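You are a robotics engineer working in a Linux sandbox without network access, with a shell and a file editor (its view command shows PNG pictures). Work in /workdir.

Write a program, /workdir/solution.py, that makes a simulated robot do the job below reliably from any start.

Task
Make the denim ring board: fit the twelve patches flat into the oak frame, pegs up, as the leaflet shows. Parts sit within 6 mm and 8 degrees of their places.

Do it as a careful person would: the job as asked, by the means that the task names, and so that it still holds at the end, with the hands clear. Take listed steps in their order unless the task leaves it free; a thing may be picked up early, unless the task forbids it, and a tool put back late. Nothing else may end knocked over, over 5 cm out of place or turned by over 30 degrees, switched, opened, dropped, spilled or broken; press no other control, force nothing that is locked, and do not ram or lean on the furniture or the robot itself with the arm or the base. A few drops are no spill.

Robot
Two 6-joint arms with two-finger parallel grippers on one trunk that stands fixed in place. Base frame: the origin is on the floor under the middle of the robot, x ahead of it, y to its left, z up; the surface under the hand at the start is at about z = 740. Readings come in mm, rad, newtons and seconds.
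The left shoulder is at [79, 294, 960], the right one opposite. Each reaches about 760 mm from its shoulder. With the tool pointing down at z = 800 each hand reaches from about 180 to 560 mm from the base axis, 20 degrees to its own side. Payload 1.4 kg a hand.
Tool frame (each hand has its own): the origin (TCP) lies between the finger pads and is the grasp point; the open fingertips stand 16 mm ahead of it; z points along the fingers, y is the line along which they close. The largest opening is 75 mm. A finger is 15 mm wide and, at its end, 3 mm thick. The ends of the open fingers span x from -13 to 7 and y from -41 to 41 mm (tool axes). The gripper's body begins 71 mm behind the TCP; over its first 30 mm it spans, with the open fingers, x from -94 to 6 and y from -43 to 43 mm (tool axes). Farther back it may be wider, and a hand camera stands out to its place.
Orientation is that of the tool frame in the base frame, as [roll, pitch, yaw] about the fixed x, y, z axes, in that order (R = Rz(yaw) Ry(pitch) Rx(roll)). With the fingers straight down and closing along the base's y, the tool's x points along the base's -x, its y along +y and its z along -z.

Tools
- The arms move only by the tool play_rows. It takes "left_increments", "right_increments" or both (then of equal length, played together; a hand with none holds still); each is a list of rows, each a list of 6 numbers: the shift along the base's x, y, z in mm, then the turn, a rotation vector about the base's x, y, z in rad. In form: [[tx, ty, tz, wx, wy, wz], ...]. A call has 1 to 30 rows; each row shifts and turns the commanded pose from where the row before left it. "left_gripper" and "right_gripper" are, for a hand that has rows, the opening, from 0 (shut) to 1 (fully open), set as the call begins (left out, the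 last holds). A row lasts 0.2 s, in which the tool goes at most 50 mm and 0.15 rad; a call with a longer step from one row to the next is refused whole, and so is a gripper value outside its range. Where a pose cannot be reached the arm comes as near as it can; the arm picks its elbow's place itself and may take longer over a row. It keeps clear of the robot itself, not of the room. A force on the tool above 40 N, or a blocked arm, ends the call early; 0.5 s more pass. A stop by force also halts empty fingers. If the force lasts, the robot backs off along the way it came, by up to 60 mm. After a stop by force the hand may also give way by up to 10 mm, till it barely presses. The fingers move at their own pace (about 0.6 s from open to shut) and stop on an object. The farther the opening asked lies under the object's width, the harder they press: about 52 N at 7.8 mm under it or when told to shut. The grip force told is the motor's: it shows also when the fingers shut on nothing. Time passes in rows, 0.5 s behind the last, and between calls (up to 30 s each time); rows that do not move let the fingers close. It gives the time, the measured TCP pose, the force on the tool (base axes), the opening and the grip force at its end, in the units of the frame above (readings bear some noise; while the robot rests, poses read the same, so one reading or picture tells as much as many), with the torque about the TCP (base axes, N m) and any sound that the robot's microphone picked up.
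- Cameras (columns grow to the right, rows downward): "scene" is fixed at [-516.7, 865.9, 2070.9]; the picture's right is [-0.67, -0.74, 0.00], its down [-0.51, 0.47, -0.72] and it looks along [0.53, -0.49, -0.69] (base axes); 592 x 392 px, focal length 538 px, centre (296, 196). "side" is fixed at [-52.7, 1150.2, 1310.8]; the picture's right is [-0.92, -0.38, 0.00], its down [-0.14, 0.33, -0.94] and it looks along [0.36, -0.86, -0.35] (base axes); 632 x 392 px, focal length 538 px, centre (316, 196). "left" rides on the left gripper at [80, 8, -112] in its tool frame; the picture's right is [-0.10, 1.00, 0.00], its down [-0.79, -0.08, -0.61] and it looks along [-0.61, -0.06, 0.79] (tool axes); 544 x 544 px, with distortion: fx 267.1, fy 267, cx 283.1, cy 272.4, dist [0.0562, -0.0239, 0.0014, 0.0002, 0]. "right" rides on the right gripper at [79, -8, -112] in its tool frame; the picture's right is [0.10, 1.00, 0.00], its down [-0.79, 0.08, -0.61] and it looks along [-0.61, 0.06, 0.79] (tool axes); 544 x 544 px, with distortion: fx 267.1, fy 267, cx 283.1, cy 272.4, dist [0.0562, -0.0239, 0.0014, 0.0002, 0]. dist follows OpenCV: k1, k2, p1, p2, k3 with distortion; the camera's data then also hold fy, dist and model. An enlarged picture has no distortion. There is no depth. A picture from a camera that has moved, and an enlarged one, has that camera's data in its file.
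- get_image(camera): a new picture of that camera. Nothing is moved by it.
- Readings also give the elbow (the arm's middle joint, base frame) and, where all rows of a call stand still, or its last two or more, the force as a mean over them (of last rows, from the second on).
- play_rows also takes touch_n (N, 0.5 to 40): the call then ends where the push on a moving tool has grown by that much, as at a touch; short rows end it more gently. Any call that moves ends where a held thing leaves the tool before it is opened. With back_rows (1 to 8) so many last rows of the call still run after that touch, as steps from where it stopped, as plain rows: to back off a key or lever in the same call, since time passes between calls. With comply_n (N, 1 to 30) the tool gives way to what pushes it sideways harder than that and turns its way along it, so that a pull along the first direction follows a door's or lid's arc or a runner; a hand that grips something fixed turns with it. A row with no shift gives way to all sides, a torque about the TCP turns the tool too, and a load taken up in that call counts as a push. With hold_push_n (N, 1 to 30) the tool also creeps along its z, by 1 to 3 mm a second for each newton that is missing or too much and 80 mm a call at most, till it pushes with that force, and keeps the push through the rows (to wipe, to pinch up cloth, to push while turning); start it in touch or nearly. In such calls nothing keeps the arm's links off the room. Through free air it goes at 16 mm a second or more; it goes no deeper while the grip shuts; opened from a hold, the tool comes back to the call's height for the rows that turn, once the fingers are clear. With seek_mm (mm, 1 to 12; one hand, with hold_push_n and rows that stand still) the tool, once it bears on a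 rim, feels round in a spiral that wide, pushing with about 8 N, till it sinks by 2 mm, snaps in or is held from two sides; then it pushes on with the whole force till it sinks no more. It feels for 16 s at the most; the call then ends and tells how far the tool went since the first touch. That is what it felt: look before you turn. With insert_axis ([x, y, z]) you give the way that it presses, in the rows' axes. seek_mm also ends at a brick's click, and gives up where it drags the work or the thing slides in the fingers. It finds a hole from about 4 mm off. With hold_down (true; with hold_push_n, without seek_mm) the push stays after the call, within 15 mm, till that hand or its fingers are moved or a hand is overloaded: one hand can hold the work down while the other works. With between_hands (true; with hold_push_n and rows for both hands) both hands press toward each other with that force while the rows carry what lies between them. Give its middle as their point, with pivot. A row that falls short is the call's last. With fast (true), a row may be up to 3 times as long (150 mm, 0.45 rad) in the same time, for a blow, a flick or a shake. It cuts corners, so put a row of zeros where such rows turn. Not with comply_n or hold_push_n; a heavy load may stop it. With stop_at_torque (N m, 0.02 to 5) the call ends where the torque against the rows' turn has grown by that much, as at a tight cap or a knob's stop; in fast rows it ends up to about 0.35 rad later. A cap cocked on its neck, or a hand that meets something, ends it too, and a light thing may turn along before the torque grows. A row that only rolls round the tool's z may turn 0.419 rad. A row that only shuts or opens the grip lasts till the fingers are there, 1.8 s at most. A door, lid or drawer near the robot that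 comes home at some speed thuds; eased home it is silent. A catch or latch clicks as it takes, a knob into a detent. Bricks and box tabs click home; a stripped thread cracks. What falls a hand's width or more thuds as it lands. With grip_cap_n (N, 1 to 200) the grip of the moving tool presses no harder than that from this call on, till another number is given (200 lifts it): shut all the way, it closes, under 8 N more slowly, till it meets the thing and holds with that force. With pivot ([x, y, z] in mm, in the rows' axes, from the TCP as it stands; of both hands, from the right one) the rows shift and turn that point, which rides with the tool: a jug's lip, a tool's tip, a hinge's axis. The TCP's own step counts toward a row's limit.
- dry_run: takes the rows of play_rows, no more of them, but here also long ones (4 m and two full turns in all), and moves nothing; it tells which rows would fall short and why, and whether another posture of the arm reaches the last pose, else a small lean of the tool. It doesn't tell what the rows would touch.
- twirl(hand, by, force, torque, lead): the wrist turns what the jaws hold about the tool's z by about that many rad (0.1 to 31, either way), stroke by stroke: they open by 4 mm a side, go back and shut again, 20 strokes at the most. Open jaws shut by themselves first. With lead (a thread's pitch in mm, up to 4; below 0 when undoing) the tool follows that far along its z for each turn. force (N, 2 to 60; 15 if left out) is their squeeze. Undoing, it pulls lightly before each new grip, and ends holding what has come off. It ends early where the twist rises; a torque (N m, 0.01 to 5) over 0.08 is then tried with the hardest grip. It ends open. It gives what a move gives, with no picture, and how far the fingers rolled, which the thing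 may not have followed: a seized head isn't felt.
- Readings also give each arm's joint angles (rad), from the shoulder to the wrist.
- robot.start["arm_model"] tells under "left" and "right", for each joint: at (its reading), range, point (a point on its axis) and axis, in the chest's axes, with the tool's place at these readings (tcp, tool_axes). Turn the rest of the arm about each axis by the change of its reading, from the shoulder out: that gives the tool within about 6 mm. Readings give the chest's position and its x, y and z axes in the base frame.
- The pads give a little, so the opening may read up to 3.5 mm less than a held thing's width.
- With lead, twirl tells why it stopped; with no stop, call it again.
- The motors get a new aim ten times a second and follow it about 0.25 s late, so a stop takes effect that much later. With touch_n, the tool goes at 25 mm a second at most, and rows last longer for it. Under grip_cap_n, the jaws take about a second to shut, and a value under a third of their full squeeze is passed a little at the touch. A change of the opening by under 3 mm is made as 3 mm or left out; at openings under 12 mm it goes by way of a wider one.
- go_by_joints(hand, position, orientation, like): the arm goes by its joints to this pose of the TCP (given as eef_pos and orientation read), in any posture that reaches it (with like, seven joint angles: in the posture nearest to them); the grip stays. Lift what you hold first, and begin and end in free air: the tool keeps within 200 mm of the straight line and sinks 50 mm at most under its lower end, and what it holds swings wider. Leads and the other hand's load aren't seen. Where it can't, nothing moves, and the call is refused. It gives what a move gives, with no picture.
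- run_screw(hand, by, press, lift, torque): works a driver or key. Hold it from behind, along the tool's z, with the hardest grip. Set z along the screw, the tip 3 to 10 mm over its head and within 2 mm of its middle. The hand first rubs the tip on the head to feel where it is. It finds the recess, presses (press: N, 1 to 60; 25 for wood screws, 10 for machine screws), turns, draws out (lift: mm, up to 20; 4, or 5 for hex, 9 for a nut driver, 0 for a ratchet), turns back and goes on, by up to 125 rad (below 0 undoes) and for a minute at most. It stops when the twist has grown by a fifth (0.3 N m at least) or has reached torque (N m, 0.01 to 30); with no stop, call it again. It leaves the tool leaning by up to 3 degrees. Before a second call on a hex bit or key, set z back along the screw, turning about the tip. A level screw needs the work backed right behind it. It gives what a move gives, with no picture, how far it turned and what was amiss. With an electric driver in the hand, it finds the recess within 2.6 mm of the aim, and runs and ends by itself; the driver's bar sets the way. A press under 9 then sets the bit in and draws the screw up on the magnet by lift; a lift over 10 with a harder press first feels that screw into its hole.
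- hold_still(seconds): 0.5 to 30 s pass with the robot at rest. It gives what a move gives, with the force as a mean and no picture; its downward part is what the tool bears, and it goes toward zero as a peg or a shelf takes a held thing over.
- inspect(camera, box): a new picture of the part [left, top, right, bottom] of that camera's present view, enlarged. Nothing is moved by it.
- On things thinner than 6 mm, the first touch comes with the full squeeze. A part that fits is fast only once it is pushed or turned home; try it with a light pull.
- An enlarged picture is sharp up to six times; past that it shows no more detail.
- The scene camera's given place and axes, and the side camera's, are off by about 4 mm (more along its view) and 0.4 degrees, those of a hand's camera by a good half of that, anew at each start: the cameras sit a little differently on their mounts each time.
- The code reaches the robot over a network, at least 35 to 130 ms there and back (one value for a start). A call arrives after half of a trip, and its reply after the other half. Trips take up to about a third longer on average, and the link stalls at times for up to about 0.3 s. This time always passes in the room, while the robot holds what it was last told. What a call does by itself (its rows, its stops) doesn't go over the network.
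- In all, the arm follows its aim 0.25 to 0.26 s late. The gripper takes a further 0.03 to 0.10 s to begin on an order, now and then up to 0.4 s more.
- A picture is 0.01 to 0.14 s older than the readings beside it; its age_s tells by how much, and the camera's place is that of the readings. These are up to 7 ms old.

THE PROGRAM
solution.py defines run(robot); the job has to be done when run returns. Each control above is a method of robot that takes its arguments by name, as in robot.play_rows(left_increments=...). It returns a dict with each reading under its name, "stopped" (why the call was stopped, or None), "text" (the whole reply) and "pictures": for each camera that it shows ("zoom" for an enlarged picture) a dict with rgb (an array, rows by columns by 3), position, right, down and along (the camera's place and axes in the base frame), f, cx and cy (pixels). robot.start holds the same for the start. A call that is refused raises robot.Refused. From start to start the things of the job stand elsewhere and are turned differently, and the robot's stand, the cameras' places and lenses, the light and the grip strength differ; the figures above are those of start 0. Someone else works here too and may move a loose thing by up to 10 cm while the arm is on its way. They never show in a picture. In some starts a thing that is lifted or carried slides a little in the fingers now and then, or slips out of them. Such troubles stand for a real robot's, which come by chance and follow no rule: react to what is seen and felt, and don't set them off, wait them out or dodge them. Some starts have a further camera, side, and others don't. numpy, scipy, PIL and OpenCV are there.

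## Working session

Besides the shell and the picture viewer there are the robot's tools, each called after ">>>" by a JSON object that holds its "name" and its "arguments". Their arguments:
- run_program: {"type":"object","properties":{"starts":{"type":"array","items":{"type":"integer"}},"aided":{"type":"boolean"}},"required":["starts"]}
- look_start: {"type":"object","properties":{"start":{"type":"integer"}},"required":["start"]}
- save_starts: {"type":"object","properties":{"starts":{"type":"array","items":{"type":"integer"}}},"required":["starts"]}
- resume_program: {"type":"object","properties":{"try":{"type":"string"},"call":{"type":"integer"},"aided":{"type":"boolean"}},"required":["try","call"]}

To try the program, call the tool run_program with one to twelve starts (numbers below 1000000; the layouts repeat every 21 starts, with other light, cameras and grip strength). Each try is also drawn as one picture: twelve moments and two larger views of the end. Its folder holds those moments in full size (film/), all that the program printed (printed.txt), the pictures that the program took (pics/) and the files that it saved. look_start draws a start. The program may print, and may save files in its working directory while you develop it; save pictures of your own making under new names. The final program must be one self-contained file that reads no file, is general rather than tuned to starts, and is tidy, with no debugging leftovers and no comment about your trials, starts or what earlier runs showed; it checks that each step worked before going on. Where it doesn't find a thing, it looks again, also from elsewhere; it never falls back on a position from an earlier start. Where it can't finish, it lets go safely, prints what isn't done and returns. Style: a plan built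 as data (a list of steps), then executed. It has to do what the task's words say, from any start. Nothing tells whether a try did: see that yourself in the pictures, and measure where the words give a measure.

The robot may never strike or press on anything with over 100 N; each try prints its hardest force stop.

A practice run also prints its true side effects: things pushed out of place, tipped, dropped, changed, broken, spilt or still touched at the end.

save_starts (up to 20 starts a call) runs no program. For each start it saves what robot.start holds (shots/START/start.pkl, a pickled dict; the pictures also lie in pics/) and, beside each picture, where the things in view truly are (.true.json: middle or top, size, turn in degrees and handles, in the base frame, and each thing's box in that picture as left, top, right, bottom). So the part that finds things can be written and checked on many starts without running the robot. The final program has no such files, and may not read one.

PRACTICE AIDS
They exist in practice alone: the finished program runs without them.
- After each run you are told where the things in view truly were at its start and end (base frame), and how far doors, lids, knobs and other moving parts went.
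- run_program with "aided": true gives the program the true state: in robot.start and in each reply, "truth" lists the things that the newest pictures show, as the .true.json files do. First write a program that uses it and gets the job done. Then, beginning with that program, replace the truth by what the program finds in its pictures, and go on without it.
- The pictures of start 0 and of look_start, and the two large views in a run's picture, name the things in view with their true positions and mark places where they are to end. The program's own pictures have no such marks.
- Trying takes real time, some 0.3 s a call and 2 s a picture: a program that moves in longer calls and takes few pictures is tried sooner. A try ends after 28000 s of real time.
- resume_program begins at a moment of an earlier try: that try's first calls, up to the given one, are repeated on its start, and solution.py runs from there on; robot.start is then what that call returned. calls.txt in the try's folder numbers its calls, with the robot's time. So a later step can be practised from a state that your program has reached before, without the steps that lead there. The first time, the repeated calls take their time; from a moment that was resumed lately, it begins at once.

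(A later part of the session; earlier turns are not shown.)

>>> {"name": "run_program", "arguments": {"starts": [9], "aided": true}}

```text
start 9: the program ran to its end; ended at 448 s after 343 calls; force stops 0; side effects: none; picture: runs/012_start9/film.png
truly, at the start (base frame, mm): dark denim patch middle [251.0, -224.0, 758.0], turned -122.0 degrees; pale denim patch middle [520.0, 337.0, 758.0], turned 166.0 degrees; grey denim patch middle [579.0, -370.0, 758.0], turned -70.0 degrees; cream denim patch middle [648.0, 350.0, 758.0], turned 172.0 degrees; grey denim patch middle [671.0, 250.0, 758.0], turned 115.0 degrees; cream denim patch middle [406.0, -436.0, 758.0], turned -159.0 degrees; dark denim patch middle [491.0, 192.0, 758.0], turned 135.0 degrees; pale denim patch middle [501.0, -248.0, 758.0], turned 72.0 degrees; pale denim patch middle [657.0, -502.0, 758.0], turned -22.0 degrees; dark denim patch middle [501.0, 469.0, 758.0], turned -28.0 degrees; cream denim patch middle [717.0, -340.0, 758.0], turned 168.0 degrees; grey denim patch middle [315.0, 248.0, 758.0], turned -62.0 degrees; oak frame middle [510.0, -20.0, 749.0], turned -90.0 degrees
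truly, at the end (base frame, mm): dark denim patch middle [251.0, -224.0, 758.0], turned -122.0 degrees; pale denim patch middle [520.0, 337.0, 758.0], turned 166.0 degrees; grey denim patch middle [579.0, -370.0, 758.0], turned -70.0 degrees; cream denim patch middle [648.0, 350.0, 758.0], turned 172.0 degrees; grey denim patch middle [671.0, 250.0, 758.0], turned 115.0 degrees; cream denim patch middle [406.0, -436.0, 758.0], turned -159.0 degrees; dark denim patch middle [491.0, 192.0, 758.0], turned 135.0 degrees; pale denim patch middle [501.0, -248.0, 758.0], turned 72.0 degrees; pale denim patch middle [573.0, 55.0, 767.0], turned -90.0 degrees; dark denim patch middle [569.0, -4.0, 767.0], turned -90.0 degrees; cream denim patch middle [557.0, -62.0, 767.0], turned -90.0 degrees; grey denim patch middle [566.0, -109.0, 767.0], turned -90.0 degrees; red square mop pad middle [480.0, 595.0, 753.0], turned -100.0 degrees; teal square mop pad middle [477.0, 670.0, 753.0], turned -82.0 degrees; red square mop pad middle [555.0, 592.0, 753.0], turned -76.0 degrees; teal square mop pad middle [553.0, 668.0, 753.0], turned -85.0 degrees
Could not fit the pale patch 4 of row 1: it doesn't lie flat at its place.
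Not done: fit the pale patch 4 of row 1; fit the pale patch 1 of row 2; fit the dark patch 2 of row 2; fit the cream patch 3 of row 2; fit the grey patch 4 of row 2; fit the cream patch 1 of row 3; fit the grey patch 2 of row 3; fit the pale patch 3 of row 3; fit the dark patch 4 of row 3
calls 343 cpu 33
```

```bash
cd /workdir; head -75 runs/012_start9/trace.txt | grep -v 'held\|at peg' | cut -c1-125
```

```text
14 shift [ 0.33 -0.02  0.83]
27 shift [ 1.34  3.42 -2.06]
37 frame share 0.00 n 0
37 frame share 0.00 n 0
48 frame share 0.00 n 0
48 frame share 0.00 n 0
48 carry grey #0 cost 1.9 right hd 60 tilt 35 from [323.5 247.8 739.9 -60.0] to frame
56 way [-4.0 -3.4][0.6 1.0][4.6]
59 sight [-4.9 -2.4 56.3][0.4 -0.4 -0.4] TRUE[-5.0 -4.2 65.0 103.0 0.0 1.0]
61 sight [-3.6 -4.5 18.7][-0.1 -0.1 0.1] TRUE[-4.0 -6.2 28.0 65.0 0.0 0.0]
64 sight [-4.0 -2.0 0.0][0.2 0.2 0.2] TRUE[-4.0 -4.2 9.0 47.0 0.0 0.0]
69 seat [0.1 1.7 0.0][-0.1 0.1 0.1] TRUE[-0.0 0.8 9.0 46.0 0.0 0.0]
69 carry cream #1 cost 7.5 right hd -5 tilt 49 from [725.7 -334.6 739.9 170.0] to [600.0 -260.0]
71 fit share 0.88 n 67
71 carry cream #1 cost 7.0 right hd -10 tilt 49 from [717.1 -347.1 744.1 167.0] to [600.0 -260.0]
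85 carry cream #1 cost 1.2 right hd -25 tilt 30 from [599.8 -259.5 739.9 -152.8] to frame
91 way [-1.8 -3.4][1.6 1.0][4.5]
94 sight [-3.6 0.5 54.1][0.7 0.0 0.1] TRUE[-3.3 0.2 62.0 100.0 0.0 1.0]
96 sight [-4.5 -3.8 18.6][-0.3 0.2 0.4] TRUE[-4.3 -4.8 28.0 65.0 0.0 0.0]
98 sight [-2.2 -5.8 17.3][0.0 0.1 0.4] TRUE[-1.3 -6.8 27.0 64.0 0.0 0.0]
100 sight [-3.3 -1.8 17.0][0.1 0.4 0.1] TRUE[-2.3 -2.8 27.0 64.0 0.0 0.0]
103 sight [-2.0 -2.3 0.0][0.2 0.3 -0.3] TRUE[-2.3 -2.8 9.0 46.0 -1.0 0.0]
108 seat [0.6 1.7 0.0][0.1 0.2 0.0] TRUE[1.7 1.2 9.0 46.0 0.0 0.0]
108 carry dark #2 cost 1.1 left hd 30 tilt 30 from [505.7 474.6 739.9 -25.0] to frame
116 way [-4.2 -3.4][1.8 1.0][4.6]
119 sight [-5.1 0.1 54.8][-0.0 -0.1 0.7] TRUE[-5.7 -1.0 64.0 101.0 1.0 0.0]
121 sight [-4.8 -4.1 17.3][-0.5 0.3 -0.7] TRUE[-4.7 -6.0 26.0 64.0 0.0 1.0]
124 sight [-3.6 -3.7 0.0][-0.5 0.4 -0.7] TRUE[-4.7 -6.0 10.0 48.0 -1.0 1.0]
129 seat [3.0 1.4 0.0][-0.4 -0.2 -0.7] TRUE[3.3 1.0 9.0 46.0 0.0 0.0]
129 carry pale #3 cost 6.4 right hd -15 tilt 40 from [657.8 -496.7 739.9 -20.0] to [360.0 180.0]
142 carry pale #3 cost 1.3 left hd 40 tilt 25 from [359.9 179.5 739.9 5.1] to frame
149 way [3.2 -9.0][3.8 1.0][3.9]
152 sight [7.1 -9.0 53.9][0.3 0.4 -0.3] TRUE[6.0 -9.8 63.0 101.0 0.0 1.0]
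154 sight [0.1 -7.3 19.2][-0.2 -0.0 -0.2] TRUE[-1.0 -7.8 29.0 66.0 0.0 0.0]
156 sight [3.2 -8.2 18.6][0.1 -0.5 0.3] TRUE[2.0 -8.8 28.0 66.0 1.0 0.0]
159 sight [3.0 -9.1 0.0][-0.1 -0.6 0.3] TRUE[3.0 -10.8 9.0 46.0 1.0 0.0]
164 seat [7.2 -0.9 0.0][-0.2 -0.2 -0.2] TRUE[6.0 -0.8 9.0 46.0 0.0 0.0]
164 carry pale #3 cost 0.5 left hd -25 tilt 25 from [577.2 62.0 748.9 -89.9] to frame
171 way [3.2 -9.0][3.8 1.0][3.9]
174 sight [3.9 -8.6 48.8][-1.2 0.1 -0.2] TRUE[4.0 -10.8 58.0 96.0 0.0 1.0]
176 sight [3.5 -7.1 22.9][0.8 -0.2 -0.1] TRUE[4.0 -9.8 33.0 71.0 0.0 1.0]
179 sight [4.0 -6.1 1.2][0.9 -0.2 -0.1] TRUE[4.0 -8.8 11.0 49.0 0.0 1.0]
184 seat [6.0 -0.8 0.0][-0.3 -0.5 -0.3] TRUE[7.0 -1.8 9.0 46.0 0.0 0.0]
184 carry pale #3 cost 0.5 left hd -25 tilt 25 from [577.3 63.3 748.9 -90.0] to frame
193 way [3.2 -9.0][3.8 1.0][3.9]
196 sight [4.8 -7.3 50.4][-0.8 0.1 -0.3] TRUE[5.0 -9.8 60.0 98.0 0.0 1.0]
198 sight [3.7 -7.9 23.5][0.6 -0.4 -0.3] TRUE[4.0 -10.8 34.0 71.0 0.0 1.0]
201 sight [3.6 -8.4 0.0][0.5 -0.3 -0.2] TRUE[4.0 -11.8 9.0 47.0 0.0 1.0]
206 seat [6.6 0.1 0.0][-0.2 -0.7 -0.5] TRUE[7.0 -0.8 9.0 46.0 0.0 0.0]
206 carry pale #3 cost 0.5 left hd -25 tilt 25 from [578.1 62.7 748.9 -90.2] to frame
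214 way [3.2 -9.0][3.8 1.0][3.9]
217 sight [4.0 -10.5 44.8][-0.8 0.1 -0.0] TRUE[4.0 -12.8 55.0 92.0 0.0 1.0]
219 sight [4.7 -8.7 25.4][0.3 -0.2 -0.2] TRUE[5.0 -10.8 35.0 73.0 0.0 1.0]
```

```bash
cd /workdir/dev && wc -l src/*.py hook.py && cat src/10_head.py src/20_kin.py
```

```text
  164 src/10_head.py
  176 src/20_kin.py
  216 src/30_vision.py
  146 src/32_find.py
  128 src/40_arm.py
  180 src/50_plan.py
  394 src/60_job.py
   59 hook.py
 1463 total
"""Make the denim ring board: fit twelve pegged patches into the oak frame, row by row.

The hand cameras find the frame and the patches by fitting their outlines; the same fits
calibrate each arm.  A patch is taken by its peg, set down beside its place and slid home.
Lengths are in mm, angles in rad, poses are 4 x 4 matrices in the base frame.
"""
import itertools
from collections import namedtuple

import cv2
import numpy as np
from scipy.ndimage import gaussian_filter1d, maximum_filter1d
from scipy.optimize import linear_sum_assignment
from scipy.spatial.transform import Rotation

DEG = np.pi / 180
HANDS = {"left": 1, "right": -1}
UP = np.array([0.0, 0.0, 1.0])
ANGLES = np.arange(72) * 5 * DEG
FAN = np.c_[np.cos(ANGLES), np.sin(ANGLES)]
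MAX_OPENING = 75.0
TABLE = 740.0

# The board as the leaflet draws it from above: x to the right, y away from the maker,
# z up from the table.  Rows are listed in the leaflet's order, each from right to left.
FRAME_OUT = (132.0, 104.0)
FRAME_IN = (117.2, 89.0)
RIM, FLOOR = 18.0, 9.0
THICK, PEG_TOP, PEG_RADIUS = 9.0, 37.0, 7.0
SEAM, STITCH = 1.36, 4.33
LEAFLET = [
    [("grey", [(76.7, 25.0), (117.2, 21.75), (117.2, 88.5), (58.6, 88.5)]),
     ("cream", [(-4.1, 31.45), (76.7, 25.0), (58.6, 88.5), (12.05, 88.5)]),
     ("dark", [(-48.6, 35.0), (-4.1, 31.45), (12.05, 88.5), (-64.65, 88.5)]),
     ("pale", [(-117.2, 40.5), (-48.6, 35.0), (-64.65, 88.5), (-117.2, 88.5)])],
    [("pale", [(38.55, -30.8), (117.2, -23.7), (117.2, 21.75), (56.65, 26.6)]),
     ("dark", [(-8.0, -35.0), (38.55, -30.8), (56.65, 26.6), (-24.1, 33.05)]),
     ("cream", [(-78.6, -41.4), (-8.0, -35.0), (-24.1, 33.05), (-62.6, 36.15)]),
     ("grey", [(-117.2, -44.9), (-78.6, -41.4), (-62.6, 36.15), (-117.2, 40.5)])],
    [("cream", [(74.7, -88.5), (117.2, -88.5), (117.2, -23.7), (58.7, -29.0)]),
     ("grey", [(1.9, -88.5), (74.7, -88.5), (58.7, -29.0), (16.1, -32.85)]),
     ("pale", [(-46.75, -88.5), (1.9, -88.5), (16.1, -32.85), (-62.8, -40.0)]),
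     ("dark", [(-117.2, -88.5), (-46.75, -88.5), (-62.8, -40.0), (-117.2, -44.9)])],
]


# ---------------------------------------------------------------- geometry

def turn(vector):
    return cv2.Rodrigues(np.array(vector, float))[0]


def turn_vector(R):
    return Rotation.from_matrix(R).as_rotvec()


def pose(position=(0, 0, 0), R=None):
    T = np.eye(4)
    T[:3, 3] = position
    if R is not None:
        T[:3, :3] = R
    return T


def flat_pose(x, y, z, yaw=0.0):
    return pose((x, y, z), turn((0, 0, yaw)))


def twist(six):
    """The pose for a small shift and turn; untwist is its inverse."""
    return pose(six[:3], turn(six[3:]))


def untwist(T):
    return np.r_[T[:3, 3], turn_vector(T[:3, :3])]


def inverse(T):
    return pose(-T[:3, :3].T @ T[:3, 3], T[:3, :3].T)


def apply(T, points):
    return np.asarray(points, float) @ T[:3, :3].T + T[:3, 3]


def shifted(T, by):
    return pose(T[:3, 3] + by, T[:3, :3])


def twist_map(T):
    """Carries a twist given in the axes of T's source over to those of its target."""
    R, A = T[:3, :3], np.zeros((6, 6))
    A[:3, :3] = A[3:, 3:] = R
    A[:3, 3:] = np.cross(T[:3, 3], R.T).T
    return A


def yaw_of(T):
    return np.arctan2(T[1, 0] - T[0, 1], T[0, 0] + T[1, 1])


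def lean_of(T):
    return np.arccos(np.clip(T[2, 2], -1, 1))


def wrap(angle):
    return (angle + np.pi) % (2 * np.pi) - np.pi


def dot(a, b):
    return (a * b).sum(-1)


def unit(v):
    return v / np.maximum(np.linalg.norm(v, axis=-1, keepdims=True), 1e-9)


def at_height(points, z):
    return np.c_[points, np.full(len(points), float(z))]


def prism(polygon, low, high):
    return np.r_[at_height(polygon, low), at_height(polygon, high)]


def rectangle(half):
    return np.array([(-1, -1), (1, -1), (1, 1), (-1, 1)]) * np.array(half, float)


def outward(polygon):
    """Outward normals of the sides of an anticlockwise polygon."""
    along = unit(np.roll(polygon, -1, 0) - polygon)
    return np.c_[along[:, 1], -along[:, 0]]


def grown(polygon, by):
    n = outward(polygon)
    before = np.roll(n, 1, 0)
    return polygon + by * (n + before) / (1 + (n * before).sum(1))[:, None]


def centroid(polygon):
    m = cv2.moments(np.float32(polygon))
    return np.array([m["m10"], m["m01"]]) / m["m00"]


class Patch:
    """One patch.  Its own origin lies under its peg, its axes are those of the board."""

    def __init__(self, row, column, colour, cell):
        cell = np.array(cell)
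        self.row, self.column, self.colour = row, column, colour
        self.name = f"{colour} patch {column + 1} of row {row + 1}"
        self.home = centroid(cell)
        self.outline = grown(cell, -SEAM / 2) - self.home
        self.pose = None
        self.fitted = False

    def corners(self, T, z=0.0):
        return apply(T, at_height(self.outline, z))


def leaflet_patches():
    return [Patch(r, c, *entry) for r, row in enumerate(LEAFLET) for c, entry in enumerate(row)]


# ---------------------------------------------------------------- the arms' build

SHOULDER_OUT, UPPER_ARM, FOREARM, WRIST, ELBOW_BEND = 20.0, 264.0, 252.3, 73.9, 0.24
TCP_FROM_WRIST = np.array([44.0, 0.0, 166.3])
TURNING = [0, 1, 3, 4, 5, 6]
LINK_KG = (1.5, 1.0, 0.85, 0.8)

Sighting = namedtuple("Sighting", "hand tool read")


def tool_turn(heading, tilt):
    """Fingers down, closing level; the camera trails the heading and the tips lean along it."""
    return turn((0, 0, heading)) @ turn((0, -tilt, 0)) @ np.diag([-1.0, 1.0, -1.0])


class Linkage:
    """Nominal kinematics of one arm."""

    def __init__(self, hand, start):
        model = start["arm_model"][hand]
        self.side = HANDS[hand]
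        self.base = np.array(start["chest position"]) + [*model["point"][0][:2], 0]
        self.low, self.high = np.array(model["range"])[TURNING].T

    def chain(self, q):
        """The joints' points and axes, and the tool's pose, at joint angles q."""
        s = self.side
        plane = turn((0, 0, -s * q[0]))
        pitches = (q[1], q[1] + q[2] - ELBOW_BEND, q[1] + q[2] + q[3])
        links = [plane @ [np.sin(a), 0, np.cos(a)] * length
                 for a, length in zip(pitches, (UPPER_ARM, FOREARM, WRIST))]
        points = self.base + np.cumsum([np.zeros(3), SHOULDER_OUT * plane[:, 0], *links, np.zeros(3)], 0)
        wrist = plane @ turn((0, pitches[2], 0))
        R = wrist @ turn((-s * (q[4] - np.pi / 2), 0, 0)) @ turn((0, 0, -s * q[5]))
        axes = np.array([-s * UP, *[plane[:, 1]] * 3, -s * wrist[:, 0], -s * R[:, 2]])
        return points, axes, pose(points[5] + R @ TCP_FROM_WRIST, R)

    def solve(self, T):
        """Joint angles for one or many tool poses, and by how much the arm could stretch farther."""
        R, z = T[..., :3, :3], T[..., :3, 2]
        w = T[..., :3, 3] - R @ TCP_FROM_WRIST - self.base
        swing = np.arctan2(w[..., 1], w[..., 0])
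        out = np.stack([np.cos(swing), np.sin(swing), 0 * swing], -1)
        pitch = np.arctan2(dot(z, out), z[..., 2]) % (2 * np.pi)
        r, h = dot(w, out) - SHOULDER_OUT - WRIST * np.sin(pitch), w[..., 2] - WRIST * np.cos(pitch)
        span = np.hypot(r, h)
        bend = np.arccos(np.clip((span ** 2 - UPPER_ARM ** 2 - FOREARM ** 2) / (2 * UPPER_ARM * FOREARM), -1, 1))
        lift = np.arctan2(r, h) - np.arctan2(FOREARM * np.sin(bend), UPPER_ARM + FOREARM * np.cos(bend))
        x = np.cos(pitch)[..., None] * out - np.sin(pitch)[..., None] * UP
        sideways = np.arcsin(np.clip(z[..., 1] * out[..., 0] - z[..., 0] * out[..., 1], -1, 1))
        roll = np.arctan2(dot(R[..., 0], np.cross(z, x)), dot(R[..., 0], x))
        q = [-self.side * swing, lift, bend + ELBOW_BEND, pitch - lift - bend - ELBOW_BEND,
             np.pi / 2 + self.side * sideways, -self.side * roll]
        return np.stack(q, -1), UPPER_ARM + FOREARM - span

    def gravity(self, points, axes, T):
        """Rough torque of the links' weight on each joint, in N m."""
        centres = ((points[1] + points[2]) / 2, (points[2] + points[3]) / 2, points[4], apply(T, (-40, 0, -100)))
        torque = np.zeros(6)
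        for last, centre, kg in zip((1, 2, 3, 5), centres, LINK_KG):
            moment = np.cross(centre - points[:last + 1], -9.81e-3 * kg * UP)
            torque[:last + 1] += (moment * axes[:last + 1]).sum(1)
        return torque


class Calibration:
    """What the readings get wrong, estimated from all sightings of the frame.

    Its state: the frame's x, y, the table's z and the frame's yaw; then for each arm six
    joint offsets, the sag of four joints under their load, the camera's seat and the arm's.
    """

    ARM_SPREAD = np.r_[np.array([0.5, 0.7, 0.6, 3.5, 2.5, 3, 0.03, 0.08, 0.4, 0.6]) * DEG,
                       [0.5] * 3, [0.3 * DEG] * 3, 13, 7, 6, 0.4 * DEG, 0.9 * DEG, 0.2 * DEG]
    PLAY = np.array([0.22, 0.16, 0.2, 0.25, 0.22, 0.22]) * DEG
    NOISE = np.diag([0.3] * 3 + [0.05 * DEG] * 3) ** 2

    def __init__(self, linkages):
        self.linkages, self.sightings = linkages, []
        self.guess = np.r_[0, 0, TABLE, 0, np.zeros(44)]
        self.spread = np.r_[60, 60, 1, 8 * DEG, self.ARM_SPREAD, self.ARM_SPREAD]
        self.state, self.cov = self.guess.copy(), np.diag(self.spread ** 2)

    def begin(self, frame):
        self.guess[:4] = self.state[:4] = *frame[:3, 3], yaw_of(frame)

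    def shift_camera(self, hand, shift):
        self.guess[self.part(hand)][10:13] = self.state[self.part(hand)][10:13] = shift

    def fix_frame(self):
        """From here on the frame is the datum, and sightings only correct the arms."""
        self.guess[:4], self.spread[:4] = self.state[:4], (0.01, 0.01, 0.01, 1e-4)

    @property
    def frame(self):
        return flat_pose(*self.state[:4])

    @property
    def table(self):
        return self.state[2]

    @staticmethod
    def part(hand):
        return slice(4, 26) if hand == "left" else slice(26, 48)

    def seat(self, hand):
        base = pose(self.linkages[hand].base)
        return base @ twist(self.state[self.part(hand)][16:]) @ inverse(base)

    def bent(self, hand, q):
        """The joints' points and axes, the tool's pose and the joints' loads at readings q."""
        linkage, own = self.linkages[hand], self.state[self.part(hand)]
        load = linkage.gravity(*linkage.chain(q))[1:5]
        return *linkage.chain(q + own[:6] + np.r_[0, own[6:10] * load, 0]), load

    def real(self, hand, read):
        """Where the tool really is when it reads so."""
        q, _ = self.linkages[hand].solve(read)
        return self.seat(hand) @ self.bent(hand, q)[2] @ inverse(self.linkages[hand].chain(q)[2]) @ read

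    def to_read(self, hand, real):
        """What the tool reads when it really is there."""
        read = real
        for _ in range(4):
            read = real @ inverse(self.real(hand, read)) @ read
        return read

    def room(self, hand, real):
        """Stretch left (mm) and the least distance to a joint's stop (rad) at one or many tool poses."""
        linkage = self.linkages[hand]
        q, slack = linkage.solve(inverse(self.seat(hand)) @ real)
        q = q - self.state[self.part(hand)][:6]
        return slack, np.minimum(q - linkage.low, linkage.high - q)[..., [0, 1, 3, 4, 5]].min(-1)

    def mount(self, view):
        """The camera's pose in the tool's axes."""
        return twist(self.state[self.part(view.hand)][10:16]) @ inverse(view.tool) @ view.read

    def camera(self, view):
        return self.real(view.hand, view.tool) @ self.mount(view)

    def sensitivity(self, view, on_frame):
        """How a thing's pose in the camera moves with the state, and with the joints' play."""
        linkage = self.linkages[view.hand]
        points, axes, _, load = self.bent(view.hand, linkage.solve(view.tool)[0])
        back = inverse(self.camera(view))
        joints = -twist_map(back @ self.seat(view.hand)) @ np.c_[np.cross(points, axes), axes].T
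        J = np.zeros((6, len(self.state)))
        J[:, self.part(view.hand)] = np.c_[joints, joints[:, 1:5] * load, -twist_map(inverse(self.mount(view))),
                                           -twist_map(back @ pose(linkage.base))]
        J[:, :4] = twist_map(back @ pose(self.state[:3]))[:, [0, 1, 2, 5]] * [on_frame, on_frame, 1, on_frame]
        return J, (joints * self.PLAY ** 2) @ joints.T

    def doubt(self, view, on_frame):
        """Covariance of a thing's pose in the camera, if its pose on the table or frame is known."""
        J, play = self.sensitivity(view, on_frame)
        return J @ self.cov @ J.T + play + self.NOISE

    def learn(self, view, seen, cov):
        """Take in the frame's pose as seen in a view.  Sightings that disagree count less."""
        self.sightings.append((Sighting(view.hand, view.tool, view.read), seen, cov))
        for _ in range(3 if len(self.sightings) < 14 else 1):
            normal = np.diag(self.spread ** -2.0)
            pull = normal @ (self.guess - self.state)
            for index, (past, seen, cov) in enumerate(self.sightings):
                J, play = self.sensitivity(past, True)
                miss = untwist(seen @ inverse(self.frame) @ self.camera(past))
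                weight = np.linalg.inv(cov + play + self.NOISE)
                if index < len(self.sightings) - 1:
                    weight /= 1 + miss @ weight @ miss / 30
                normal += J.T @ weight @ J
                pull += J.T @ weight @ miss
            self.cov = np.linalg.inv(normal)
            self.state = self.state + self.cov @ pull
```

```bash
cd /workdir/dev && cat src/30_vision.py src/32_find.py
```

```text
# ---------------------------------------------------------------- seeing

FINGER = [(4, -1, 17), (4, 4, 17), (-9, -1, 17), (-9, 4, 17), (7, -1, 0), (7, 8, 0),
          (0, -1, -64), (0, 29, -64), (-65, -1, -64), (-65, 29, -64)]
SPACING = 2.0
FINGERTIP = (5.1, 2.0, 14.6)
PALM = list(itertools.product((-94, 0), (-52, 52), (-64, -95)))

Edges = namedtuple("Edges", "points along stitched")
Fit = namedtuple("Fit", "pose cov share count")


def camera_pose(picture):
    axes = np.array([picture["right"], picture["down"], picture["along"]]).T
    return pose(picture["position"], Rotation.from_matrix(axes).as_matrix())


def hue_and_tint(colours):
    """How red rather than yellow these colours are, and how far from grey."""
    r, g, b = np.moveaxis(colours + 4, -1, 0)
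    return (r - g) / np.maximum(r - b, 1), (r - b) / r


class View:
    """A hand camera's picture, with the readings that go with it."""

    def __init__(self, picture, hand, tool, opening, zoom=1.0):
        self.hand, self.tool, self.opening, self.zoom = hand, tool, opening, zoom
        self.rgb = picture["rgb"].astype(np.float32)
        self.lens = np.array([[picture["f"], 0, picture["cx"] - 0.5],
                              [0, picture.get("fy", picture["f"]), picture["cy"] - 0.5], [0, 0, 1]])
        self.dist = np.array(picture.get("dist", np.zeros(5)), float)
        self.read = camera_pose(picture)
        self.blind = np.zeros(self.rgb.shape[:2], np.uint8)
        to_camera = inverse(self.read) @ tool
        for side in (1, -1):
            self.hide(self.blind, apply(to_camera, (np.array(FINGER) + [0, opening / 2, 0]) * [1, side, 1]), 5)
        self.hide(self.blind, apply(to_camera, PALM), 5)
        hue, tint = hue_and_tint(cv2.blur(self.rgb, (3, 3))[::3, ::3])
        yellow = (self.blind[::3, ::3] == 0) & (tint > 0.3) & (hue > 0.1) & (hue < 0.34)
        self.table_hue, self.table_tint = np.median([hue[yellow], tint[yellow]], 1) if yellow.sum() > 550 else (0.23, 0.5)

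    def oak(self, colours):
        """From 0 to 1, how much these colours look like oak."""
        hue, tint = hue_and_tint(colours)
        return np.clip((hue - self.table_hue - 0.04) / 0.1, 0, 1) * np.clip(tint / self.table_tint / 0.3 - 1.3, 0, 1)

    def pixels(self, points):
        x, y = (points[..., k] / np.maximum(points[..., 2], 1.0) for k in (0, 1))
        k1, k2, p1, p2, k3 = self.dist
        r = np.minimum(x * x + y * y, 2.2)
        bulge = 1 + r * (k1 + r * (k2 + r * k3))
        bent = np.stack([x * bulge + 2 * p1 * x * y + p2 * (r + 2 * x * x),
                         y * bulge + p1 * (r + 2 * y * y) + 2 * p2 * x * y], -1)
        return np.clip(bent * self.lens[[0, 1], [0, 1]] + self.lens[:2, 2], -5e3, 5e3)

    def slopes(self, pixels):
        return cv2.undistortPoints(np.float64(pixels).reshape(-1, 1, 2), self.lens, self.dist)[:, 0]

    def on_plane(self, pixels, camera, z):
        """Where these pixels lie on the level plane at height z; far off for those that miss it."""
        rays = at_height(self.slopes(pixels), 1) @ camera[:3, :3].T
        return camera[:2, 3] + rays[:, :2] * ((z - camera[2, 3]) / np.minimum(rays[:, 2], -1e-3))[:, None]

    def hide(self, mask, points, margin):
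        """Mark the picture of a convex body, given in the camera's axes, in a mask."""
        points = points[points[:, 2] > 10]
        if len(points) > 2:
            hull = cv2.convexHull(np.int32(np.round(self.pixels(points))))
            cv2.fillConvexPoly(mask, hull, 1)
            cv2.polylines(mask, [hull], True, 1, round((2 * margin - 1) * self.zoom))

    def clear(self, points, mask=None, border=5):
        """Which of these points, given in the camera's axes, can be seen."""
        mask = self.blind if mask is None else mask
        u, v = np.round(self.pixels(points)).astype(int).T
        h, w = mask.shape
        inside = (points[:, 2] > 25) & (u >= border) & (v >= border) & (u < w - border) & (v < h - border)
        return inside & (mask[np.clip(v, 0, h - 1), np.clip(u, 0, w - 1)] == 0)

    def cut(self, pixels):
        """Which of these pixels lie at the picture's border or next to the gripper."""
        mask = np.pad(self.blind[1:-1, 1:-1], 1, constant_values=1)
        return cv2.dilate(mask, np.ones((5, 5), np.uint8))[pixels[:, 1], pixels[:, 0]] > 0

    def sample(self, pixels):
        grid = np.float32(pixels).reshape(len(pixels), -1, 2)
        colours = cv2.remap(self.rgb, grid, None, cv2.INTER_LINEAR, borderMode=cv2.BORDER_REPLICATE)
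        return colours.reshape(*np.shape(pixels)[:-1], 3)


def outline_edges(polygons, z, stitched):
    """Samples along the sides of level polygons.  What they bound lies to their left."""
    points, along = [], []
    for polygon in polygons:
        for a, b in zip(polygon, np.roll(polygon, -1, 0)):
            for s in np.arange(3.5, np.linalg.norm(b - a) - 3.5, SPACING):
                points.append(a + s * unit(b - a))
                along.append(unit(b - a))
    return Edges(at_height(points, z), at_height(along, 0), stitched)


def stitch_edges(patch):
    return outline_edges([grown(patch.outline, -STITCH)], THICK, True)


FRAME_EDGES = outline_edges([rectangle(FRAME_OUT), rectangle(FRAME_IN)[::-1]], RIM, False)
FRAME_BODY = prism(rectangle(FRAME_OUT), 0, RIM)
PEG_BODY = prism(PEG_RADIUS * FAN[::9], THICK, PEG_TOP)


def border_signal(strip, pitch, view):
    """High where the rim's oak gives way to something else, or to oak in the shade."""
    smooth = gaussian_filter1d(strip, 0.8 / pitch, axis=1, mode="nearest")
    face, beyond = (np.roll(smooth, side * round(1.5 / pitch), 1) for side in (1, -1))
    slope = gaussian_filter1d(strip, 0.8 / pitch, axis=1, order=1, mode="nearest") / pitch
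    slope = np.linalg.norm(slope * (1.3, 1.3, 1) - 0.5 * slope.mean(2, keepdims=True), axis=2)
    light, lighter = np.linalg.norm(face + beyond, axis=2) / 2 + 40, beyond[..., 0] > face[..., 0]
    return slope, slope / light * view.oak(face) * (1 - view.oak(beyond) * lighter)


def stitch_signal(strip, pitch, view):
    """High where a thin orange line runs with like cloth on both sides."""
    warmth = (strip[..., 0] - strip[..., 2]) / (strip[..., 0] + strip[..., 2] + 40)
    line = gaussian_filter1d(warmth, 0.3 / pitch, axis=1, mode="nearest")
    left, right = (np.roll(line, side * round(1.4 / pitch), 1) for side in (1, -1))
    ridge = line - (left + right) / 2
    cloth = hue_and_tint(np.roll(strip, round(1.4 / pitch), 1))[1] < 0.75 * view.table_tint
    return ridge, ridge * cloth * np.exp(-((left - right) / 0.06) ** 2)


class Probes:
    """Search lines across the edges of a thing at pose T in the camera, `span` to either side.

    Distances along them are in pixels of the plain picture, also in an enlarged one.
    """

    def __init__(self, view, edges, T, span, mask):
        seen = view.clear(apply(T, edges.points), mask)
        self.view, self.points = view, edges.points[seen]
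        if len(self.points) < 16:
            return
        self.centre = view.pixels(apply(T, self.points))
        along = view.pixels(apply(T, self.points + SPACING * edges.along[seen])) - self.centre
        self.weight = np.minimum(np.linalg.norm(along, axis=1) / (4 * np.sqrt(view.zoom)), 1)
        along = unit(along)
        self.across = np.c_[-along[:, 1], along[:, 0]]
        self.pitch, length, signal = (0.25, 3, stitch_signal) if edges.stitched else (0.5, 2, border_signal)
        self.steps = np.arange(-span - 3, span + 3.1, self.pitch)
        beside = view.zoom * along[:, None] * np.arange(-length, length + 0.1, 2 * self.pitch)[:, None]
        lines = self.centre[:, None] + view.zoom * self.across[:, None] * self.steps[:, None]
        self.signal, self.worth = signal(view.sample(lines[:, :, None] + beside[:, None]).mean(2), self.pitch, view)
        self.worth[:, abs(self.steps) > span + 0.6] = 0

    def offsets(self, T):
        """Where on its line each sample lies if the thing is at T."""
        return dot(self.view.pixels(apply(T, self.points)) - self.centre, self.across) / self.view.zoom

    def jacobian(self, T):
        pull = np.stack([self.offsets(shifted(T, 0.01 * e)) - self.offsets(T) for e in np.eye(3)], 1) / 0.01
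        return np.c_[pull, np.cross(apply(T, self.points), pull)]

    def peaks(self):
        """On each line, where the worthiest peak is, and its worth."""
        before, here, after = self.signal[:, :-2], self.signal[:, 1:-1], self.signal[:, 2:]
        worth = self.worth[:, 1:-1] * ((here >= before) & (here > after))
        best = np.arange(len(here)), (worth * np.exp(-2 * (self.steps[1:-1] / self.steps[-1]) ** 2)).argmax(1)
        nearer = 0.5 * (before - after)[best] / np.minimum((before - 2 * here + after)[best], -1e-9)
        return self.steps[1:-1][best[1]] + self.pitch * np.clip(nearer, -1, 1), worth[best]

    def vote(self, T, prior, dice):
        """The pose within the prior that most lines agree on, found by ever narrower sampling."""
        merit = np.clip(self.worth / 0.04, 0, 1) * self.weight[:, None]
        root = np.linalg.cholesky(prior)
        J, lines = self.jacobian(T) @ root / self.pitch, np.arange(len(merit))
        guesses = 1.3 * dice.normal(size=(3000, 6))
        for blur in (4, 2.5, 1.5, 1, 0.6):
            wide = gaussian_filter1d(maximum_filter1d(merit, 1 + 2 * round(blur / self.pitch / 2)), blur / self.pitch / 2)
            columns = np.clip(np.round(guesses @ J.T).astype(int) + len(self.steps) // 2, 0, len(self.steps) - 1)
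            best = guesses[np.argsort(0.15 * dot(guesses, guesses) - wide[lines, columns].sum(1))[:60]]
            pairs = best[dice.integers(60, size=(3, 1200))]
            guesses = np.r_[best, pairs[0] + 0.35 * (pairs[1] - pairs[2]) + 0.02 * blur * dice.normal(size=(1200, 6))]
        return twist(root @ best[0]) @ T


def refine(view, edges, begin, expected, prior, mask=None, spans=(3, 2, 1.5)):
    """The pose in the camera at which the edges meet the picture, given a Gaussian prior on it."""
    T, stiffness, sharpness = begin, np.linalg.inv(prior), 0.4 if edges.stitched else 0.8
    for span in spans:
        probes = Probes(view, edges, T, span, mask)
        if len(probes.points) < 16:
            return Fit(expected, prior, 0.0, 0.0)
        found, worth = probes.peaks()
        for scale in (span, span / 2, span / 4):
            miss, J = probes.offsets(T) - found, probes.jacobian(T)
            weight = probes.weight * np.clip(worth / 0.03, 0, 1) / (1 + (miss / max(scale, 0.75 * sharpness)) ** 2) ** 2
            weight /= (sharpness / 2) ** 2
            normal = J.T @ (J * weight[:, None]) + stiffness
            T = twist(-np.linalg.solve(normal, J.T @ (weight * miss) + stiffness @ untwist(T @ inverse(expected)))) @ T
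    count = probes.weight[(abs(probes.offsets(T) - found) < sharpness) & (worth > 0.01)].sum()
    return Fit(T, np.linalg.inv(normal), count / probes.weight.sum(), count)


def best_fit(view, edges, expected, prior, mask, span=22, tries=4):
    """Search the whole prior for the edges, anew from the best pose so far until they fit well."""
    dice, best = np.random.default_rng(0), refine(view, edges, expected, expected, prior, mask)
    for attempt in range(tries):
        begin = best.pose if attempt % 2 else expected
        probes = Probes(view, edges, begin, span, mask)
        if best.share > 0.95 or len(probes.points) < 16:
            break
        fit = refine(view, edges, probes.vote(begin, prior, dice), expected, prior, mask)
        best = max(best, fit, key=lambda fit: fit.share * fit.count)
    return best


def materials(view):
    """Masks of the cloth, the oak and the bare table in a picture, told apart by hue."""
    hue, tint = hue_and_tint(cv2.GaussianBlur(view.rgb, (0, 0), 0.8))
    seen, warm, red = view.blind == 0, tint > 0.6 * view.table_tint, hue > view.table_hue + 0.11
    return seen & ~warm, seen & warm & red, seen & warm & ~red


def blobs(mask, least):
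    """Outlines of the regions of a mask that cover at least so many pixels."""
    mask = cv2.morphologyEx(np.uint8(mask), cv2.MORPH_OPEN, np.ones((3, 3), np.uint8))
    outlines = cv2.findContours(mask, cv2.RETR_EXTERNAL, cv2.CHAIN_APPROX_NONE)[0]
    return [outline[:, 0] for outline in outlines if cv2.contourArea(outline) >= least]


def camera_shift(views):
    """How far a camera sits from its given place, in the tool's axes, by where the fingertips show.

    The views have one opening.  The fingers are what stays dark in all of them.
    """
    view, steps = views[0], np.arange(-16, 20, 0.25)
    mount = inverse(view.tool) @ view.read
    normal, pull = np.eye(3) / 100, np.zeros(3)
    for side in (1, -1):
        tip = (np.array(FINGERTIP) + (0, view.opening / 2, 0)) * (1, side, 1)
        window = view.pixels(apply(inverse(mount), tip)) + np.stack(np.meshgrid(steps, steps), -1)
        light = np.max([other.sample(window).sum(2) for other in views], 0)
        labels = cv2.connectedComponents(np.uint8(light < np.mean(np.percentile(light, (5, 70)))))[1]
        finger = window[labels == labels[-1, light[-1].argmin()]]
        end = finger[finger[:, 1] < finger[:, 1].min() + 3].mean(0)
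        ray = unit(mount[:3, :3] @ [*view.slopes(end)[0], 1])
        across = np.eye(3) - np.outer(ray, ray)
        normal += across
        pull += across @ (tip - mount[:3, 3])
    return np.linalg.solve(normal, pull)


def fit_silhouette(view, outline, body, expected, prior, begin):
    """The pose in the camera at which a convex body fills an outline."""
    points = view.slopes(outline[~view.cut(outline)][::3])
    T, stiffness = begin, np.linalg.inv(prior)

    def outside(T):
        seen = apply(T, body)
        hull = cv2.convexHull(np.float32(seen[:, :2] / np.maximum(seen[:, 2:], 20)))[:, 0]
        return ((points[:, None] - hull) * outward(hull)).sum(2).max(1) * view.lens[0, 0]

    nudges = np.diag([0.1] * 3 + [0.0005] * 3)
    for scale in (30, 20, 12, 8, 5, 3, 2, 2):
        miss = outside(T)
        J = np.stack([(outside(twist(nudge) @ T) - miss) / nudge.max() for nudge in nudges], 1)
        weight = 1 / (scale ** 2 + miss ** 2)
        pull = J.T @ (weight * miss) + stiffness @ untwist(T @ inverse(expected))
        T = twist(-np.linalg.solve(J.T @ (J * weight[:, None]) + stiffness, pull)) @ T
    return T, np.mean(abs(outside(T)) < 2)


def frame_outlines(view, camera):
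    """Oak regions of about the frame's size: each one's outline and the frame's rough pose."""
    for outline in blobs(materials(view)[1], 2500):
        points = np.float32(view.on_plane(outline, camera, TABLE + 0.75 * RIM))
        middle, size, angle = cv2.minAreaRect(points)
        yaw = angle * DEG + (np.pi / 2 if size[0] < size[1] else 0)
        fullness = cv2.contourArea(points) / (4 * FRAME_OUT[0] * FRAME_OUT[1])
        if 0.6 < fullness < 1.6 and max(size) < 360 and view.cut(outline).mean() < 0.25 and middle[0] < 850:
            # The board's y points away from the robot.
            yield outline, flat_pose(*middle, TABLE, yaw % np.pi - np.pi)


def fit_frame(view, calibration, mask=None, search=False):
    """Fit the frame in a view and, if that works, learn from it.  Gives its pose in the camera."""
    camera, prior = calibration.camera(view), calibration.doubt(view, True)
    expected = inverse(camera) @ calibration.frame
    fits = [refine(view, FRAME_EDGES, expected, expected, prior, mask, (6, 4, 2, 2)) if search
            else best_fit(view, FRAME_EDGES, expected, 3 * prior, mask)]
    for outline, rough in frame_outlines(view, camera) if search else ():
        begin, _ = fit_silhouette(view, outline, FRAME_BODY, expected, prior, inverse(camera) @ rough)
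        fits.append(refine(view, FRAME_EDGES, begin, expected, prior, mask))
    fit = max(fits, key=lambda fit: fit.share * fit.count)
    trace_log("frame", fit)
    if fit.share < (0.8 if search else 0.6) or fit.count < (80 if search else 40):
        return None
    prior = prior if search else 3 * prior
    calibration.learn(view, fit.pose, np.linalg.inv(np.linalg.inv(fit.cov) - 0.999 * np.linalg.inv(prior)))
    return fit


# Each cloth's brightness and blueness beside the table's, as logarithms.
CLOTHS = {"cream": (0.18, 0.53), "grey": (-0.42, 0.71), "pale": (-0.03, 0.99), "dark": (-0.83, 1.2)}

Blob = namedtuple("Blob", "middle breadth colour grain")


def breadth(points):
    """How far a shape reaches in each direction of the fan, from its own middle; and that middle."""
    reach = (points @ FAN.T).max(0)
    middle = 2 * reach @ FAN / len(FAN)
    return reach - FAN @ middle, middle


def cloth_blobs(view, camera, calibration):
    """Patch-sized pieces of cloth that lie whole in a view, outside the frame."""
    cloth, _, table = materials(view)
    taken = np.zeros(cloth.shape, np.uint8)
    for corner in rectangle(FRAME_OUT):
        block = corner + rectangle((23, 23)) - 8 * np.sign(corner)
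        view.hide(taken, apply(inverse(camera) @ calibration.frame, prism(block, 0, RIM)), 1)
    for outline in blobs(cloth & (taken == 0), 120):
        points = view.on_plane(outline, camera, calibration.table + THICK)
        reach, middle = breadth(points)
        height, distance = camera[2, 3] - calibration.table, np.linalg.norm(middle - camera[:2, 3])
        if not 24 < reach.mean() < 48 or view.cut(outline).mean() > 0.04 or height < 0.36 * distance:
            continue
        inside = cv2.fillPoly(np.zeros_like(taken), [outline], 1)
        face = (cv2.erode(inside, np.ones((3, 3), np.uint8)) > 0) & cloth
        around = (cv2.dilate(inside, np.ones((25, 25), np.uint8)) > cv2.dilate(inside, np.ones((9, 9), np.uint8))) & table
        if face.sum() > 30 and around.sum() > 300:
            r, g, b = np.log((np.median(view.rgb[face], 0) + 4) / (np.median(view.rgb[around], 0) + 4))
            yield Blob(middle, reach, np.array([g, b - r]), (height ** 2 + distance ** 2) / height / view.lens[0, 0])


def resemblance(blob, patch, table):
    """How unlike a patch a blob is, and the patch's pose if it is that one."""
    reach, middle = breadth(patch.outline)
    miss = np.array([blob.breadth - np.roll(reach, k) for k in range(len(FAN))])
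    shape = miss.var(1) + 0.3 * miss.mean(1) ** 2
    best = shape.argmin()
    colour = (((blob.colour - CLOTHS[patch.colour]) / (0.1, 0.1)) ** 2).sum()
    T = flat_pose(*blob.middle, table, ANGLES[best]) @ flat_pose(*-middle, 0)
    return shape[best] / (0.5 + (0.4 * blob.grain) ** 2) + colour, T


def spread_about(T, shift, rise, yaw, lean):
    """Covariance, in the camera's axes, of a patch at pose T that may lie off by so much."""
    A = twist_map(T)
    return (A * np.array([shift, shift, rise, lean, lean, yaw]) ** 2) @ A.T


def fit_patch(view, patch, expected, prior, mask):
    """The patch's pose in the camera, by its stitch line, or None if that isn't there."""
    mask = mask.copy()
    view.hide(mask, apply(expected, PEG_BODY), 2)
    fit = best_fit(view, stitch_edges(patch), expected, prior, mask)
    trace_log("fit", patch, fit)
    return fit.pose if fit.share > 0.66 and fit.count > 22 else None
```

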